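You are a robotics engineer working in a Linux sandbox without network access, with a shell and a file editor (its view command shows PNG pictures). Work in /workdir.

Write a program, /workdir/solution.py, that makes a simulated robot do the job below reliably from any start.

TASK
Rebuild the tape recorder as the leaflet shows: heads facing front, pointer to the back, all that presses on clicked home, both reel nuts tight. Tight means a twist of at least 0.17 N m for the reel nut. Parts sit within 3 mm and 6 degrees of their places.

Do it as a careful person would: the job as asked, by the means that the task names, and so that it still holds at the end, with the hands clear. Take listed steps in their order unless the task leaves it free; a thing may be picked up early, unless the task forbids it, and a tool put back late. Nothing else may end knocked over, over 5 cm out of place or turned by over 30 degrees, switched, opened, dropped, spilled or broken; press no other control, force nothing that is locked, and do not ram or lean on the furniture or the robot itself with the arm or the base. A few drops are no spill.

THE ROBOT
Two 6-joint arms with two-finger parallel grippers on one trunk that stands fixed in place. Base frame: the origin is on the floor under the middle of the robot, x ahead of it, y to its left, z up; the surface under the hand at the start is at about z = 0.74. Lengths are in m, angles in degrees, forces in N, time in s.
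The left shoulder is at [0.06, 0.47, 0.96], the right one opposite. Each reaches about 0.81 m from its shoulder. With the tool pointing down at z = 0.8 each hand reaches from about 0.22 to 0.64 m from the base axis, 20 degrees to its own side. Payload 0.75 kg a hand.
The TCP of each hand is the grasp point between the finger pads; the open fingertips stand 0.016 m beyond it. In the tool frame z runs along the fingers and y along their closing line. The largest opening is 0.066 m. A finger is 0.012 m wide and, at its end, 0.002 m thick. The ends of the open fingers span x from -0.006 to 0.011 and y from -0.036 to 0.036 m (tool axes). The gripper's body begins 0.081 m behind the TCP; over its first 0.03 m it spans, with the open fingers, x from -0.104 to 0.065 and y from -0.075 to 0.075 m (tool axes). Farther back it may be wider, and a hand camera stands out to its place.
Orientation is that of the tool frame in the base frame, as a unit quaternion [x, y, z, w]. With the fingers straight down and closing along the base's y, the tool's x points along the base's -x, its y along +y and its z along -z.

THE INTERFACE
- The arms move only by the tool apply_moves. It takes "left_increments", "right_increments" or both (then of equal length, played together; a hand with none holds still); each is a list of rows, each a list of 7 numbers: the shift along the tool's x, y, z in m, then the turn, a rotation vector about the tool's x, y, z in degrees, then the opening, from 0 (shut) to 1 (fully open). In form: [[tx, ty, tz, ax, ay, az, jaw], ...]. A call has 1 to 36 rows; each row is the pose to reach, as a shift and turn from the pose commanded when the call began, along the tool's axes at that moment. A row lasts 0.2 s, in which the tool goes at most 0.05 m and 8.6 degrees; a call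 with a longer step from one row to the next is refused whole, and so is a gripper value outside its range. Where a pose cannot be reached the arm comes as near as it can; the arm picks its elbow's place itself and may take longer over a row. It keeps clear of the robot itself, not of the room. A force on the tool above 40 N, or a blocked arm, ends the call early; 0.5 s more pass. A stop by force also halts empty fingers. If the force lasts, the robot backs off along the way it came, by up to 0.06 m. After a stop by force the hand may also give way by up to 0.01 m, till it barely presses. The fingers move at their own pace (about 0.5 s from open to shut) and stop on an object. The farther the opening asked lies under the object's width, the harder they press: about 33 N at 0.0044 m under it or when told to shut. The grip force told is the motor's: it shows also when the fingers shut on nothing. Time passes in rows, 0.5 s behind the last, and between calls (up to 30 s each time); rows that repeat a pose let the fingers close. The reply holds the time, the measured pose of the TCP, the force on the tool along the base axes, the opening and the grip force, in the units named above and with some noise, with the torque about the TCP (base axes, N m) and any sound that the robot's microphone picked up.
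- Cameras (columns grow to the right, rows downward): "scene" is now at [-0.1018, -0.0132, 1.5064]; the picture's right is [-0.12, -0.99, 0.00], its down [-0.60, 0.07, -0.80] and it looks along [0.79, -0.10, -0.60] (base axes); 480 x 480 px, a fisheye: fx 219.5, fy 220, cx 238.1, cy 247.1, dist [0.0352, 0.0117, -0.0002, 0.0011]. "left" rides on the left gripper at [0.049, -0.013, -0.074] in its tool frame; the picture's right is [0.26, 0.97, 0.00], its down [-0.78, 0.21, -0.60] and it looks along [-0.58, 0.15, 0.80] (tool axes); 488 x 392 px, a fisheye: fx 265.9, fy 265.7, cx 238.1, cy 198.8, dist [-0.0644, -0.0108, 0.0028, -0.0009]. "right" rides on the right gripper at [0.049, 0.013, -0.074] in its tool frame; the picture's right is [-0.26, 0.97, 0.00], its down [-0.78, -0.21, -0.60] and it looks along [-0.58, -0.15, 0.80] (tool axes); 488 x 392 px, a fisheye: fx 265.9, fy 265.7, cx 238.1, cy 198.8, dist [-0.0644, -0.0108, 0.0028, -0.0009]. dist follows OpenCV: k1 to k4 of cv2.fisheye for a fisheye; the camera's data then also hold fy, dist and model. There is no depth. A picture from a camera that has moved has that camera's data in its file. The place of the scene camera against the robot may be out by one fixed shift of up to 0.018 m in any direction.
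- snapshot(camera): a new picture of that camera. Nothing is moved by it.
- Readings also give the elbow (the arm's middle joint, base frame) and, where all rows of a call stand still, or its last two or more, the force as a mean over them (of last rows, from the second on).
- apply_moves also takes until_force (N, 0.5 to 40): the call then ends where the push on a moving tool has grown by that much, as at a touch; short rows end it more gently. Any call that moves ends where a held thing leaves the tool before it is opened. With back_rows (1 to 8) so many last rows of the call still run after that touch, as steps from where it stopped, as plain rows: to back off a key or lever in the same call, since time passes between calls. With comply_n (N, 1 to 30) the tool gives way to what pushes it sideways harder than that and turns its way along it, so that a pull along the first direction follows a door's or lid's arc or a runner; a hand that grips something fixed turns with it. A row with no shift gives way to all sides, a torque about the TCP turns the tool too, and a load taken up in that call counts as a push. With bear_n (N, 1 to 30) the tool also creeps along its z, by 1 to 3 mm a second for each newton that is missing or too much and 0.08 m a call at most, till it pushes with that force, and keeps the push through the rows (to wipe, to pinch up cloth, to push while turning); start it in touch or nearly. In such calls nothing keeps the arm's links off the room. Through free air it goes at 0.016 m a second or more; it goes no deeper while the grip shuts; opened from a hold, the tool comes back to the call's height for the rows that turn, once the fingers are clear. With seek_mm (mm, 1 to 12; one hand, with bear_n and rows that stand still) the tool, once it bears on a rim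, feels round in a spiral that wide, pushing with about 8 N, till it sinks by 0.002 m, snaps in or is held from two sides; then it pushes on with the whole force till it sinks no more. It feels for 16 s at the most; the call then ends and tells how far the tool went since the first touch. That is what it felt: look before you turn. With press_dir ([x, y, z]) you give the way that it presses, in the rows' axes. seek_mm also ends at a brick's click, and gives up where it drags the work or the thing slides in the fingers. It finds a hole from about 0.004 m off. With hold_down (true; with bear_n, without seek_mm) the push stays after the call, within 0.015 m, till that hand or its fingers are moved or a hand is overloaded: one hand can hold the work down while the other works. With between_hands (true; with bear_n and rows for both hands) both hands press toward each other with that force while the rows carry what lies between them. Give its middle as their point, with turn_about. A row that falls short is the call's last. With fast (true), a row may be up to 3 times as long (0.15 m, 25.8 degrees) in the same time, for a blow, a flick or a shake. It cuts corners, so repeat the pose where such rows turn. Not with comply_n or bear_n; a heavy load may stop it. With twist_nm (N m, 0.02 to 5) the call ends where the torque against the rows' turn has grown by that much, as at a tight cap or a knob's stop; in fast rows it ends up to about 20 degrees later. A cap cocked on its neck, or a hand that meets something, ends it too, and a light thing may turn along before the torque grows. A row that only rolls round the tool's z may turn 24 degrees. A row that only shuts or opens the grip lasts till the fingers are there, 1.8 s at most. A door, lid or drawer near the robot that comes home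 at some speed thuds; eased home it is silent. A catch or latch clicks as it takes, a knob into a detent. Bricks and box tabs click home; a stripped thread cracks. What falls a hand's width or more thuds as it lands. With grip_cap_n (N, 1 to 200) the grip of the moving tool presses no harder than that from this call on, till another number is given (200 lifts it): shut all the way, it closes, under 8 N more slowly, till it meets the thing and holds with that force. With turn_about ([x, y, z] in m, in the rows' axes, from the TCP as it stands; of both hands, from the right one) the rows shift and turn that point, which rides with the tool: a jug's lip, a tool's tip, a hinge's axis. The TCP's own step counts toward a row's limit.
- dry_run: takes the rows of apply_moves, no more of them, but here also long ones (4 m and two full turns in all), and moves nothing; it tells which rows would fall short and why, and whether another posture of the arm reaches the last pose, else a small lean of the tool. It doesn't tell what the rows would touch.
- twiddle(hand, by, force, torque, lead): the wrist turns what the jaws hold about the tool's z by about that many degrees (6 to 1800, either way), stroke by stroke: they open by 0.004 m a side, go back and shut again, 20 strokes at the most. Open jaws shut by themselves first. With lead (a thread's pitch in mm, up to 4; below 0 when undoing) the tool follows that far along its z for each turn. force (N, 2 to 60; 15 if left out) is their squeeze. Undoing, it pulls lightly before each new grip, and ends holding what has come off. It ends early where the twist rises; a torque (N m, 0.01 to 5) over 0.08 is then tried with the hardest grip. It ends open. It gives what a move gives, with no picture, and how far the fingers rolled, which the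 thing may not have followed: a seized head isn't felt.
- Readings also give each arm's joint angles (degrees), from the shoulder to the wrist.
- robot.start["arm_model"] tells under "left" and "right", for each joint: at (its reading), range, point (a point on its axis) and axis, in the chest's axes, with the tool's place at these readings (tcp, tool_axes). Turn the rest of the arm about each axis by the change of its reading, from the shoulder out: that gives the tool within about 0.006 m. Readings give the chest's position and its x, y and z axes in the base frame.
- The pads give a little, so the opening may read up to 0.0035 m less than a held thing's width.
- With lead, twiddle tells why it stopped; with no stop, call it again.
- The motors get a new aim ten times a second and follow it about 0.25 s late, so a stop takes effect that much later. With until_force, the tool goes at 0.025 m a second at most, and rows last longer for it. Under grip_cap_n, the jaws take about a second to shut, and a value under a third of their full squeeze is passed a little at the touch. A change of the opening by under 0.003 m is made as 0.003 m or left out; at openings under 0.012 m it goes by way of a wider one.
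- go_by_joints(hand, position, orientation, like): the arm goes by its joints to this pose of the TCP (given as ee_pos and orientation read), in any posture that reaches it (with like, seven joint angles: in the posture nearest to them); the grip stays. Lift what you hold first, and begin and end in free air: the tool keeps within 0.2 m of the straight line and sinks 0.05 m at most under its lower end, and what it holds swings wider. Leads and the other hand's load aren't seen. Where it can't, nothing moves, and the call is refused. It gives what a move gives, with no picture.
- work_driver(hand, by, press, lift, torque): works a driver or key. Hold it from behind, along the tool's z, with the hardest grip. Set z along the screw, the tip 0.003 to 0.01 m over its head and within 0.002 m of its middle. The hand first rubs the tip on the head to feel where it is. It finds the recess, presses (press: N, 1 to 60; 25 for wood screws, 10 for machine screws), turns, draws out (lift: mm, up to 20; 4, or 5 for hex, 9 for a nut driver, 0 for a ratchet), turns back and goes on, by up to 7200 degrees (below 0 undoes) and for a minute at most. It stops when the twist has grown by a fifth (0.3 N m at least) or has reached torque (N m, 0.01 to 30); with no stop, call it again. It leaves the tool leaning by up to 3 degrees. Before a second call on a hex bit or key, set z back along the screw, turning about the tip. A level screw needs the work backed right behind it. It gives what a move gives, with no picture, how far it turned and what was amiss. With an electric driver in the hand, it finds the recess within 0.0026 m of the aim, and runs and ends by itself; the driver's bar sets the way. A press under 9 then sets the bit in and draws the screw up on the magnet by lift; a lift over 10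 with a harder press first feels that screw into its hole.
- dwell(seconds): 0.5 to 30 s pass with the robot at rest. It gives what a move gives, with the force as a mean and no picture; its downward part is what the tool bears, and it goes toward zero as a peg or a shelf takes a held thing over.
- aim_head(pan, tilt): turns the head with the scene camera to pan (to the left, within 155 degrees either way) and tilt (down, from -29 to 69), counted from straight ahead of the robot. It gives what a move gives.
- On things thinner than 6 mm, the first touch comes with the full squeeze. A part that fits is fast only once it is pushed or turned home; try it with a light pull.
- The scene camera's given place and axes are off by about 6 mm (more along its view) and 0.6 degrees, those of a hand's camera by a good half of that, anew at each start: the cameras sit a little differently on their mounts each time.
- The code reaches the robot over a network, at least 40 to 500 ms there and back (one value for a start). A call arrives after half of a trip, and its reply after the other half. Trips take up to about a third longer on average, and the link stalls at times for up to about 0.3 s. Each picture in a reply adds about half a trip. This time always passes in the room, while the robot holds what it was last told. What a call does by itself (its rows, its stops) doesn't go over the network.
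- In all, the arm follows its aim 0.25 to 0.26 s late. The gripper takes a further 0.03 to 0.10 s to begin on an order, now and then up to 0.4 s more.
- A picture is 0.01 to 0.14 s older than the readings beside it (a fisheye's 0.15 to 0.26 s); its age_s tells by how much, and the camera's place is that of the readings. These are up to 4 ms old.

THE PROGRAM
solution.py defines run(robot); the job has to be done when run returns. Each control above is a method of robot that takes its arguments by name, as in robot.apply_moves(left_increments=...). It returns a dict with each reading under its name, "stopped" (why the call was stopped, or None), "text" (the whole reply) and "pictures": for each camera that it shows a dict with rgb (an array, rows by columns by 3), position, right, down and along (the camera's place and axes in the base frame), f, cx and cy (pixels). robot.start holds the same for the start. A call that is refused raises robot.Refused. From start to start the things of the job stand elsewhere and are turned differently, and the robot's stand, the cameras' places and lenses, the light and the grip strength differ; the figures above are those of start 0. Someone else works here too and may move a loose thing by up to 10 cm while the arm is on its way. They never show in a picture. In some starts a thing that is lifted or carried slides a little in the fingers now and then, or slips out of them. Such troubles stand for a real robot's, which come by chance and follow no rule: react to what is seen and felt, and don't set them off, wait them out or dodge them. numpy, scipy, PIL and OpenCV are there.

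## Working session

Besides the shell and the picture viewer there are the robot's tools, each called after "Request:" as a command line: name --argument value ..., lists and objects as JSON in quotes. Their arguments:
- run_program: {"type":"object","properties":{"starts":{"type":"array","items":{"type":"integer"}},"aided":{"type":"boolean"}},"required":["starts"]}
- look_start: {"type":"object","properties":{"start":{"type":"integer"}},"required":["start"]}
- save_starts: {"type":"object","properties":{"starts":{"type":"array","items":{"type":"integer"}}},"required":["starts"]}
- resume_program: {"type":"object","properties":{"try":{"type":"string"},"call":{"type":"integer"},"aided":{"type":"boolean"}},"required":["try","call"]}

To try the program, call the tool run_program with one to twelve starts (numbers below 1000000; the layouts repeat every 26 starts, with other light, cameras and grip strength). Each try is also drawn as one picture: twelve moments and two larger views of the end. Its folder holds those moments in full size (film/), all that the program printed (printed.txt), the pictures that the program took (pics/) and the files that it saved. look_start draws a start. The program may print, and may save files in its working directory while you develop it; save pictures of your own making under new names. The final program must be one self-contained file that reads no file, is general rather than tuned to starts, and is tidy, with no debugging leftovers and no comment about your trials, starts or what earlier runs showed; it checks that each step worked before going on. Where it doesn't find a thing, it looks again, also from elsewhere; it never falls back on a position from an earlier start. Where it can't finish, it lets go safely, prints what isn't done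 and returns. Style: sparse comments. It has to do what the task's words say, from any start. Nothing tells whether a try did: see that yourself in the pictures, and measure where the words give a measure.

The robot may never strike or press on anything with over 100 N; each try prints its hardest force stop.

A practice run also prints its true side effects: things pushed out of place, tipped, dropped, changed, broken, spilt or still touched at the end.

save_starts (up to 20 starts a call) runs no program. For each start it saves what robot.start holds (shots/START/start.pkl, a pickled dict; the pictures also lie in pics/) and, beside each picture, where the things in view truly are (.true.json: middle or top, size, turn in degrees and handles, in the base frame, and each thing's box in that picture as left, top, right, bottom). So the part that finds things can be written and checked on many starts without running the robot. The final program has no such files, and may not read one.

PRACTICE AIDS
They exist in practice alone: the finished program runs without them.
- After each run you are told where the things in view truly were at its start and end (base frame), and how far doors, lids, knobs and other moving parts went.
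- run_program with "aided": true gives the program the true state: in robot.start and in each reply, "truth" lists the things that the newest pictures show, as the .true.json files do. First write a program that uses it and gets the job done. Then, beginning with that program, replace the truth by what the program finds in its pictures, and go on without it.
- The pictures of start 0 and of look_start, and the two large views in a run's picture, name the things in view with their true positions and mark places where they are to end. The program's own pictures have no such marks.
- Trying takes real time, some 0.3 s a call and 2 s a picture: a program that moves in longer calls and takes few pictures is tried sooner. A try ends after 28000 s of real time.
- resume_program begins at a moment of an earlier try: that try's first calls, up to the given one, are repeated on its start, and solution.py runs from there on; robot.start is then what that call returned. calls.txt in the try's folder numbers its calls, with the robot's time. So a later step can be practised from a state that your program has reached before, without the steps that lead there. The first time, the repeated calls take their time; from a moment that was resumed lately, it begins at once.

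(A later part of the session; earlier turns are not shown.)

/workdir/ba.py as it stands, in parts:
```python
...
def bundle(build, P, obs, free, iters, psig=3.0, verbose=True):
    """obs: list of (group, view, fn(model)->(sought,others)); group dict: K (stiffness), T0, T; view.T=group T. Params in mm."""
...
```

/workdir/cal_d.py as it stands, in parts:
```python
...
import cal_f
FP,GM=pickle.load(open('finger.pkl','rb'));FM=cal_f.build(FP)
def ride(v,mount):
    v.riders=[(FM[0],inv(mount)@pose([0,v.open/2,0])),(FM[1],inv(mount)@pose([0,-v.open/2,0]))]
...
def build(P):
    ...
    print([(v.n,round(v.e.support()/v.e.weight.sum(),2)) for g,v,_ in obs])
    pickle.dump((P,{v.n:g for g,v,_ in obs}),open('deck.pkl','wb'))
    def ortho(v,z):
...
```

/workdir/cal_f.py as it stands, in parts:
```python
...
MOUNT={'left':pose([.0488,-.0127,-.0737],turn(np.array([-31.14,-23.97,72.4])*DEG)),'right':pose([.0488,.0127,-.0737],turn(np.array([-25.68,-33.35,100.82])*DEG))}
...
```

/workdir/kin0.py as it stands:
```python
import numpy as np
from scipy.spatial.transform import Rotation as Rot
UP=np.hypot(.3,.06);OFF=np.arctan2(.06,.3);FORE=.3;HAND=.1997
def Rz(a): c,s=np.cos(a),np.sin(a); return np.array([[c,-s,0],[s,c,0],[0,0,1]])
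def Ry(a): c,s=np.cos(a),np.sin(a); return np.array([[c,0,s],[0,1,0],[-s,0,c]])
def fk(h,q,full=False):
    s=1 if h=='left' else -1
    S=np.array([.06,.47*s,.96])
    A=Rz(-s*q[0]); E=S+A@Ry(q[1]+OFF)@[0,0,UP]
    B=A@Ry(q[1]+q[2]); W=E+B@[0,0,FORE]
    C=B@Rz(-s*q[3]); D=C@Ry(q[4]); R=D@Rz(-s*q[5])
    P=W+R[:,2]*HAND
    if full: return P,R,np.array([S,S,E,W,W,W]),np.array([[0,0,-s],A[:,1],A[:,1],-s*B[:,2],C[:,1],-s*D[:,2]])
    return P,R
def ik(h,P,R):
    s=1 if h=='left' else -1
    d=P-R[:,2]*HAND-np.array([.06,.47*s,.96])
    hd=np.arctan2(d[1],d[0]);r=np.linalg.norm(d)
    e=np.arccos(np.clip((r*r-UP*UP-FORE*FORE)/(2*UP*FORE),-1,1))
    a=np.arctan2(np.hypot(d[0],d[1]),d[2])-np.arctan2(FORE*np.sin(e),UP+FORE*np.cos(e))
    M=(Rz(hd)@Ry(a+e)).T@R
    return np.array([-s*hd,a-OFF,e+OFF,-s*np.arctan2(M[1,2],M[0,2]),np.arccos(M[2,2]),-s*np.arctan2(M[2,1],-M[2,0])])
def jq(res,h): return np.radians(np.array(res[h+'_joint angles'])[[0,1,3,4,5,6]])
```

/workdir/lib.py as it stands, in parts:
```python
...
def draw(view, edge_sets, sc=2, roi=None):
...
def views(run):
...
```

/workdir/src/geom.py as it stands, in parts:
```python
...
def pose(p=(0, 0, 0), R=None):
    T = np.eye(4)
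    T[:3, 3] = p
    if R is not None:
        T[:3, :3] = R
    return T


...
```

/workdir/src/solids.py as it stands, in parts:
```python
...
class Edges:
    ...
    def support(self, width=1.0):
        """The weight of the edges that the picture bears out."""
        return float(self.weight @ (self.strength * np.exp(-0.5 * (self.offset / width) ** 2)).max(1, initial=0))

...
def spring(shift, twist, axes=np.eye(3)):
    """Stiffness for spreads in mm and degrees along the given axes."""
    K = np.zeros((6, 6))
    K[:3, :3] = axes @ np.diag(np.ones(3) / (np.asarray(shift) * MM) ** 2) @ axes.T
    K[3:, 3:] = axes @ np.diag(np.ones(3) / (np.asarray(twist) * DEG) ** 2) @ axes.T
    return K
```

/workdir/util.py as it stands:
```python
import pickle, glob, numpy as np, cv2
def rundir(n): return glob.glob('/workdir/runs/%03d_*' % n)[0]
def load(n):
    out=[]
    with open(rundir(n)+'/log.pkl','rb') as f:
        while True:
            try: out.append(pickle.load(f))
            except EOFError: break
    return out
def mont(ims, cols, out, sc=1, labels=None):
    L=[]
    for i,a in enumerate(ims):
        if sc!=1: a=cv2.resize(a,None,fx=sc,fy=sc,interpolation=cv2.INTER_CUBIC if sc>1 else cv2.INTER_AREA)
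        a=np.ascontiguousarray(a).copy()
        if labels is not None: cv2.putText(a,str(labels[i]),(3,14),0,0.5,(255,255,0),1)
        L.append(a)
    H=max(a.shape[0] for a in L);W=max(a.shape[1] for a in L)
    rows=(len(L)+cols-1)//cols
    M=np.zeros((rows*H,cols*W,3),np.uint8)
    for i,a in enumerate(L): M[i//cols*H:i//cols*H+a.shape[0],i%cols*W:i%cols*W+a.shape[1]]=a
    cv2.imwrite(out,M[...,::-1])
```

View /workdir/v/a.png

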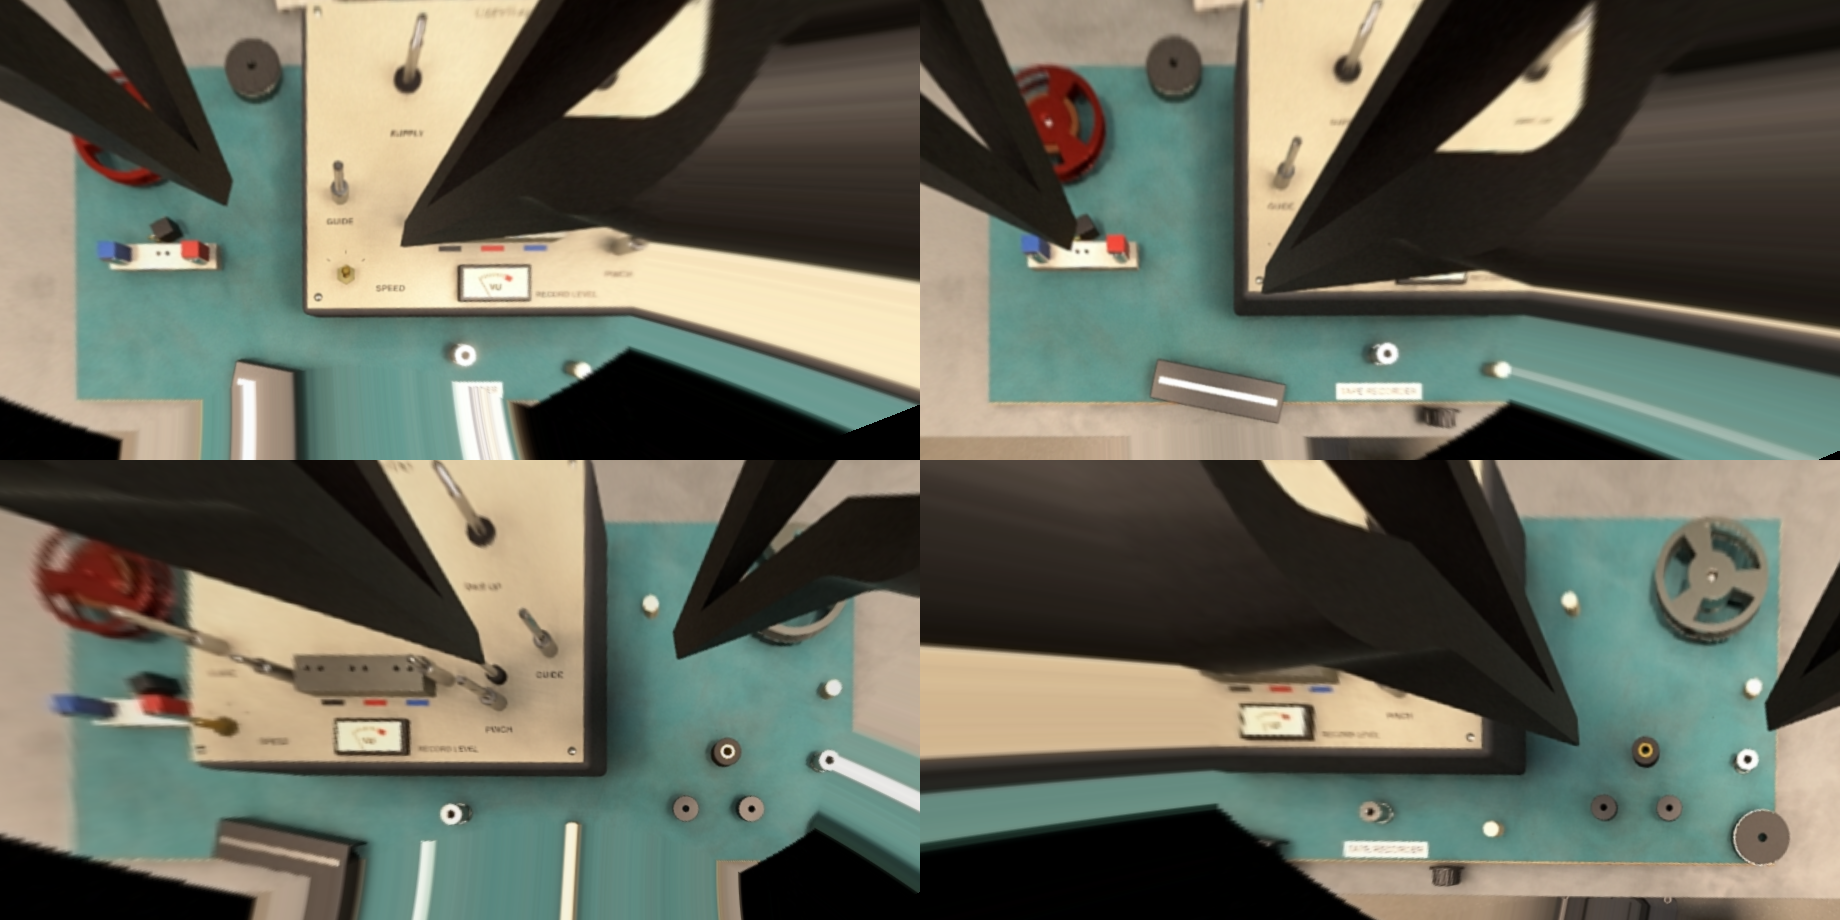

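```bash
cd /workdir; cat > cal_d2.py <<'E'
from cal_d import *
P,G=pickle.load(open('deck.pkl','rb'))
P.update(mx0=-200,mx1=133,my0=-390,my1=390,tx0=-197,tx1=-183,ty0=-42,ty1=42,rx0=-67,rx1=-44,ry0=237,ry1=344,rz=9,rhx=-53,rhy=290,pr27=0,pr11=0)
V=views(4);obs=[]
for n,g in G.items():
    v=V[n];ride(v,GM[(0,v.name)]);obs.append((g,v,lambda M:([(M,np.eye(4))],[])))
P=bundle(build,P,obs,list(P),[(8,4),(6,3),(5,2.5),(4,2),(3,1.5),(3,1.5)],psig=2)
for g,v,_ in obs: print(v.n,v.name,'%.2f'%(v.e.support()/v.e.weight.sum()),(gap(g['T0'],g['T'])+np.r_[0,0,(P['H']-66)*MM,0,0,0])/np.repeat([MM,DEG],3),end=';  ' if v.n%4 else '\n')
pickle.dump((P,G),open('deck2.pkl','wb'))
mont([draw(V[n],[V[n].e]) for n in (146,150,158,174)],2,'v/a.png',.9)
E
time python3 cal_d2.py
```

```text
support 0.58 support 0.77 support 0.79 support 0.78 support 0.79 support 0.80 
 H=69.59(0.09) px=110.11(0.06) py=140.50(0.06) bx0=-63.93(0.06) bx1=-39.38(0.07) by0=-35.33(0.10) by1=51.35(0.09) bz=9.49(0.05) hx=-48.89(0.08) hy=8.06(0.06) hp=30.16(0.06) hd=4.54(0.05) hr=1.60(0.04) lx=-68.05(0.07) lh=1.89(0.04) lw=8.03(0.07) vx=-93.32(0.07) vy=8.23(0.06) vh=12.82(0.04) vw=24.47(0.05) vz=4.84(0.07) vh2=11.19(0.40) vw2=23.51(0.13) vz2=4.58(0.16) sx=52.44(0.08) sy=68.38(0.05) sr=9.93(0.04) sh=0.74(0.08) sr1=3.82(0.06) sz1=23.39(0.23) sr2=2.80(0.07) sz2=35.44(0.18) cx=-52.02(0.07) cy=7.97(0.07) cd=52.39(0.07) cr1=4.74(0.05) cz1=18.49(0.13) cr2=2.36(0.06) cz2=26.74(0.14) scx=103.91(0.28) scy=134.20(0.30) scr=1.18(0.20) scz=0.55(0.38) gx=-29.99(0.07) gy=116.52(0.07) qx=-67.96(0.10) qy=-80.32(0.11) gr1=5.81(0.04) gz1=12.26(0.10) gr2=2.86(0.03) gz2=33.91(0.11) ax=-49.42(0.09) ay=-80.43(0.09) ar1=5.85(0.06) az1=5.66(0.18) ar2=2.61(0.08) az2=27.60(0.25) kx=-86.14(0.09) ky=112.52(0.09) kr1=7.12(0.07) kz1=2.72(0.13) kph=0.03(1.19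) kr2=2.90(0.07) kz2=12.45(0.17) mx0=-198.24(0.08) mx1=139.88(0.13) my0=-390.04(0.17) my1=391.53(0.26) tx0=-195.86(0.13) tx1=-179.38(0.10) ty0=-42.25(0.24) ty1=42.25(0.17) rx0=-66.27(0.13) rx1=-42.17(0.15) ry0=240.22(0.20) ry1=324.95(0.41) rz=9.81(0.26) rhx=-51.45(0.34) rhy=292.43(0.40) pr27=1.23(0.05) pr11=1.87(0.05)
132 left 0.87 [ 5.19  0.69  2.89  3.71  0.27 -1.08]
134 left 0.89 [ 5.34  1.22  2.32  3.73 -0.13 -0.88];  136 left 0.83 [ 5.58  0.62  1.64  3.73 -0.51 -0.51]
138 left 0.77 [ 2.69  0.63  2.86  3.44  0.13 -1.02];  140 left 0.84 [ 4.03  0.45  2.07  3.6  -0.06 -0.52]
142 left 0.77 [ 3.29 -0.41  1.67  3.61 -0.55  0.12];  144 left 0.81 [ 5.19  1.23  2.2   3.68  0.28 -1.6 ]
146 left 0.85 [ 6.    0.99  4.44  3.64 -0.14 -1.1 ];  148 left 0.77 [ 4.15 -0.15  2.9   3.03  1.17 -2.13]
150 left 0.70 [ 1.2  -3.51  2.57  1.02  1.42 -3.54];  152 left 0.71 [ 2.95  0.87  0.58  3.58  0.22 -1.23]
154 left 0.75 [ 4.97 -0.47  4.1   3.65  0.47 -0.65];  156 left 0.66 [ 9.39 -0.3   2.45  2.26 -2.36 -1.07]
158 left 0.79 [ 5.02  1.52  4.52  3.64  0.53 -1.19];  160 left 0.79 [ 4.68  1.6   4.36  3.62  0.5  -1.18]
170 right 0.85 [ 1.27 -4.77  8.83  3.92  3.17 -4.13];  172 right 0.86 [ 2.79 -5.68  9.7   3.67  3.84 -3.02]
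174 right 0.87 [ 4.64 -4.27 13.59  3.76  3.86 -1.72];  176 right 0.88 [ 1.96 -6.34  8.92  4.48  2.83 -4.06]
178 right 0.85 [ 2.13 -6.77  8.46  4.36  3.29 -2.96];  180 right 0.84 [ 4.39 -4.95  9.77  4.11  3.51 -1.59]
182 right 0.78 [-1.49 -6.72  4.86  4.19  2.97 -4.53];  184 right 0.46 [-10.05 -43.36  20.94   2.05   2.71  -5.8 ]
186 right 0.82 [ 0.07 -0.37  9.41  3.33  3.2  -4.16];  188 right 0.81 [-0.02 -0.6   9.07  3.36  3.18 -4.14]
real	0m21.556s
user	0m22.613s
sys	0m0.196s
```

View /workdir/v/a.png

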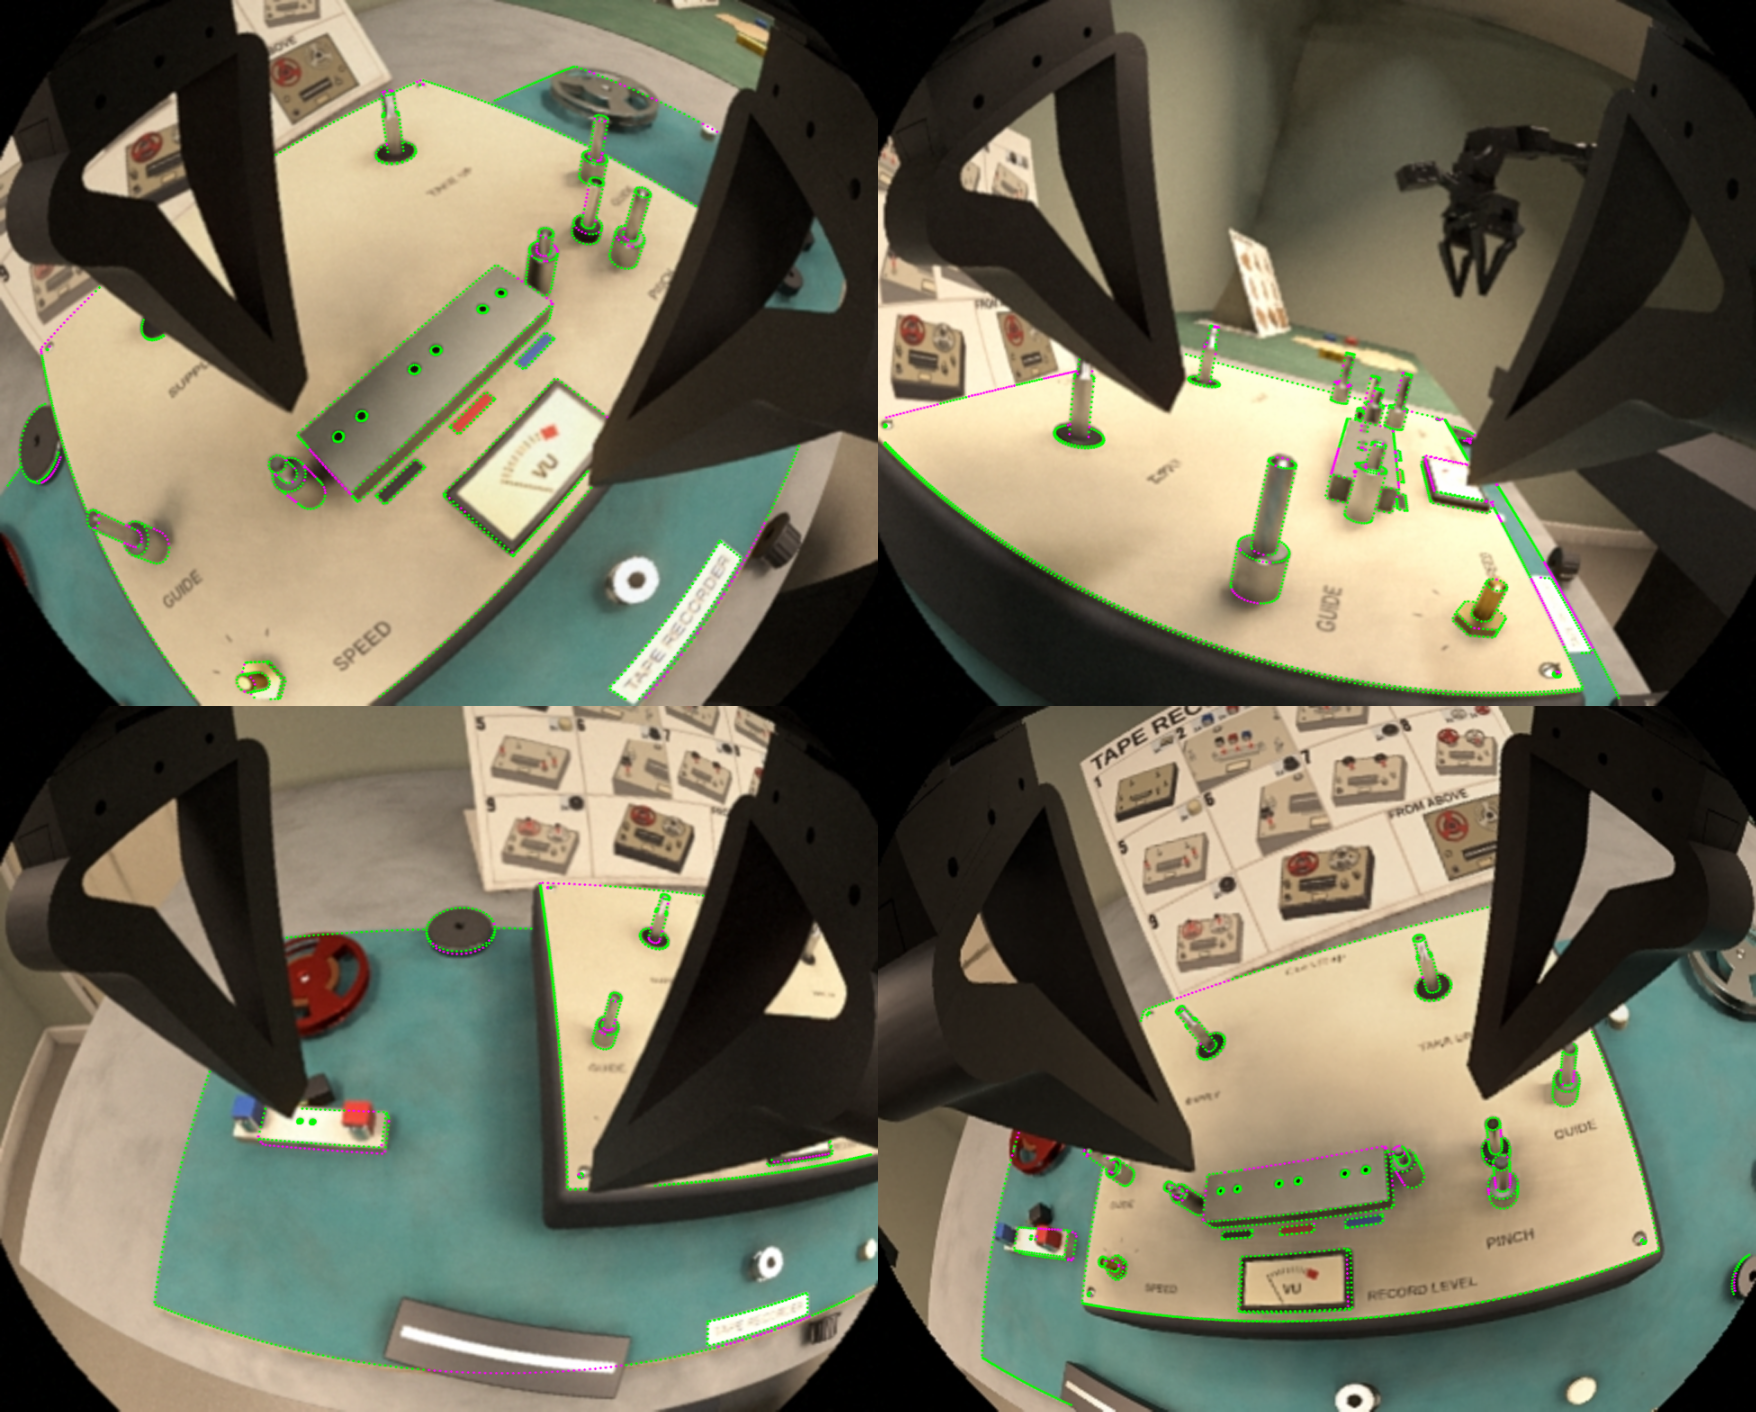

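```bash
cd /workdir; cat > cal_d3.py <<'E'
from cal_d import *
P,G=pickle.load(open('deck2.pkl','rb'))
G.pop(184)
P.update(px=110,py=140,sy=68,gy=116,ry1=344,vh2=10.5,vw2=22,vz=4.5,vz2=4.8,scr=2.8,scz=.5)
V=views(4);obs=[]
import cal_d
def b2(P):
    s=build(P)
    for x in s[-4:]: x.trust=0
    return s
for n,g in G.items():
    v=V[n];ride(v,GM[(0,v.name)]);g['K']=spring(50,10);obs.append((g,v,lambda M:([(M,np.eye(4))],[])))
P=bundle(b2,P,obs,[k for k in P if k not in('px','py','sy','gy','pr27','pr11','vz2','scz')],[(6,3),(5,2.5),(4,2),(3,1.5),(3,1.5)],psig=2)
pickle.dump((P,G),open('deck3.pkl','wb'))
E
python3 cal_d3.py; cat > a1.py <<'E'
from lib import *
import kin0, cal_f
from scipy.optimize import least_squares
P,G=pickle.load(open('deck3.pkl','rb'));FP,GM=pickle.load(open('finger.pkl','rb'))
V=views(4);W=pose([.477,.125,.820])
for h in('left','right'):
    D=[]
    for n,g in G.items():
        v=V[n]
        if v.name!=h: continue
        Tr=v.T0@inv(cal_f.MOUNT[h]);q=kin0.ik(h,Tr[:3,3],Tr[:3,:3]);D.append((n,q,W@g['T']@inv(GM[(0,h)])))
    def res(x,full):
        r=[]
        for n,q,T in D:
            p,R,pts,ax=kin0.fk(h,q,True)
            com=[(pts[2]+pts[1])/2,(pts[2]+pts[3])/2,(pts[3]+p)/2]
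            tau=np.array([sum(m*np.cross(c-pts[j],-Z)@ax[j] for m,c,k in zip((1,1,1),com,(1,3,5)) if k>=j) for j in range(6)])
            p,R=kin0.fk(h,q+x[:6]*DEG+(x[9:15]*tau*DEG if full else 0))
            r.append(gap(pose(p+x[6:9]*MM,R),T)/np.repeat([MM,DEG*.3],3))
        return np.r_[np.concatenate(r),x[:6]/30,x[6:9]/1,x[9:]/10]
    for full in(0,1):
        s=least_squares(res,np.zeros(15),args=(full,),loss='soft_l1');r=s.fun[:6*len(D)].reshape(-1,6)*[1,1,1,.3,.3,.3]
        print(h,s.x,'rms',np.sqrt((r**2).mean(0)))
    for d,a in zip(D,r): print(d[0],d[1]/DEG,a)
E
python3 a1.py
```

```text
support 0.80 support 0.83 support 0.83 support 0.83 support 0.84 
 H=67.45(0.15) bx0=-63.92(0.04) bx1=-39.50(0.06) by0=-35.18(0.10) by1=51.10(0.09) bz=9.65(0.05) hx=-48.96(0.06) hy=7.97(0.06) hp=30.04(0.06) hd=4.52(0.05) hr=1.59(0.04) lx=-68.02(0.04) lh=1.88(0.04) lw=7.94(0.07) vx=-93.15(0.03) vy=8.02(0.06) vh=12.83(0.03) vw=24.49(0.05) vz=4.51(0.06) vh2=10.18(0.04) vw2=22.15(0.05) sx=52.21(0.07) sr=9.90(0.04) sh=0.75(0.08) sr1=3.81(0.06) sz1=22.97(0.26) sr2=2.87(0.07) sz2=35.24(0.18) cx=-52.05(0.06) cy=7.89(0.07) cd=52.18(0.06) cr1=4.71(0.05) cz1=18.69(0.13) cr2=2.38(0.06) cz2=26.86(0.15) scx=103.45(0.21) scy=133.20(0.22) scr=1.72(0.16) gx=-29.99(0.06) qx=-67.93(0.08) qy=-80.06(0.11) gr1=5.81(0.04) gz1=12.25(0.10) gr2=2.86(0.03) gz2=33.92(0.11) ax=-49.47(0.08) ay=-80.13(0.08) ar1=5.80(0.06) az1=5.85(0.18) ar2=2.60(0.08) az2=27.72(0.26) kx=-86.13(0.07) ky=112.09(0.07) kr1=7.09(0.07) kz1=2.85(0.14) kph=0.10(1.19) kr2=2.92(0.07) kz2=12.56(0.17) mx0=-197.53(0.12) mx1=137.31(0.21) my0=-387.70(0.34) my1=386.86(0.36) tx0=-195.04(0.14) tx1=-178.74(0.11) ty0=-42.35(0.24) ty1=42.30(0.17) rx0=-66.19(0.12) rx1=-42.12(0.15) ry0=238.74(0.21) ry1=343.49(0.55) rz=7.60(0.27) rhx=-51.62(0.34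) rhy=291.17(0.41)
left [ 0.77  0.29 -0.24 -2.81  2.18  0.71  7.87 -1.73  2.61  0.    0.    0.    0.    0.    0.  ] rms [0.61 0.55 0.51 0.18 0.17 0.1 ]
left [ 0.74  0.35  0.57 -2.81  2.38  0.67  7.25 -1.5   2.04  0.    0.05 -2.61 -1.07  3.16  0.  ] rms [0.68 0.4  0.58 0.16 0.17 0.11]
132 [34.31 15.27 97.41  0.19 69.18 23.47] [ 0.42 -0.48 -0.    0.06  0.08  0.02]
134 [42.18 23.5  83.94  0.1  73.91 31.98] [ 0.2   0.22 -0.28  0.18  0.06 -0.02]
136 [48.8  35.21 64.46  0.1  81.78 38.52] [ 0.55  0.24 -0.62  0.24  0.09 -0.04]
138 [29.12 25.58 82.52 -3.57 64.86 20.76] [-1.14 -0.1   0.43 -0.17 -0.3  -0.35]
140 [36.88 32.87 69.11 -4.63 70.61 27.81] [-0.16  0.07 -0.49  0.07 -0.04 -0.13]
142 [43.52 46.3  45.26 -5.38 81.66 33.59] [-0.7  -0.15 -0.31  0.1  -0.27 -0.03]
144 [36.74 26.57 89.06 11.57 82.56 33.4 ] [ 1.25 -0.08  0.44  0.13  0.02  0.09]
146 [ 44.11  28.96  84.81   0.13  67.47 -15.46] [0.58 0.07 0.08 0.14 0.21 0.07]
148 [ 27.66  25.    95.54  22.01  53.78 -74.42] [ 0.66 -0.13  0.06  0.25  0.14  0.08]
150 [   9.88   23.83  109.31   62.48   57.75 -120.74] [ 0.92 -0.09  1.72  0.11  0.04 -0.01]
152 [32.57 27.28 87.95  0.01 66.15 72.52] [-0.33  0.01  0.66  0.2  -0.19 -0.01]
154 [30.8  40.94 64.09  0.06 76.24  0.64] [ 0.59 -0.42  0.65 -0.03 -0.03  0.06]
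156 [ 59.82  15.35 127.49 -76.99  24.83 108.19] [-0.27  1.17 -0.21  0.31  0.38  0.06]
158 [ 30.59   0.2  113.6    0.17  67.95  20.6 ] [-0.47 -0.5  -0.08 -0.02 -0.08  0.03]
160 [ 30.55   0.17 113.31   0.15  68.3   20.56] [-0.76 -0.4  -0.19 -0.07 -0.1   0.03]
right [-1.63 -1.28  1.6   5.02 -1.22  1.01 -0.73 -2.39  0.2   0.    0.    0.    0.    0.    0.  ] rms [0.52 0.54 1.07 0.12 0.12 0.11]
right [-1.63 -1.38 -2.08  5.01 -1.15  1.   -0.49 -2.13 -0.06  0.   -0.06  8.54 -1.32 -7.09  0.  ] rms [0.41 0.37 0.65 0.11 0.15 0.1 ]
170 [49.07 30.15 75.08  7.59 60.22 30.07] [ 0.27  0.15  0.16 -0.05 -0.    0.09]
172 [54.45 45.69 47.54  5.48 71.4  37.28] [-0.54 -0.37 -0.48 -0.03 -0.04  0.03]
174 [56.45 63.89 11.31  4.66 87.84 40.62] [-0.29  0.17  1.5   0.21 -0.11 -0.25]
176 [42.55 34.46 71.    5.32 52.82 22.69] [ 0.53 -0.15  0.5   0.09  0.02  0.01]
178 [48.39 46.82 47.08  2.14 63.19 30.1 ] [-0.63 -0.47 -0.25  0.19 -0.22  0.04]
180 [51.06 65.52 11.31  0.83 80.24 33.39] [-0.13  0.09 -0.58  0.06 -0.05 -0.11]
182 [ 42.97  42.35  66.03  16.31  60.93 -53.44] [-0.4  -0.88 -0.77  0.13  0.34  0.09]
186 [47.99 17.92 89.13 -0.14 74.51 37.92] [ 0.35  0.14  0.21 -0.04  0.07  0.03]
188 [47.99 17.9  89.11 -0.12 74.27 37.94] [ 0.3   0.14  0.09 -0.06  0.05  0.04]
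```

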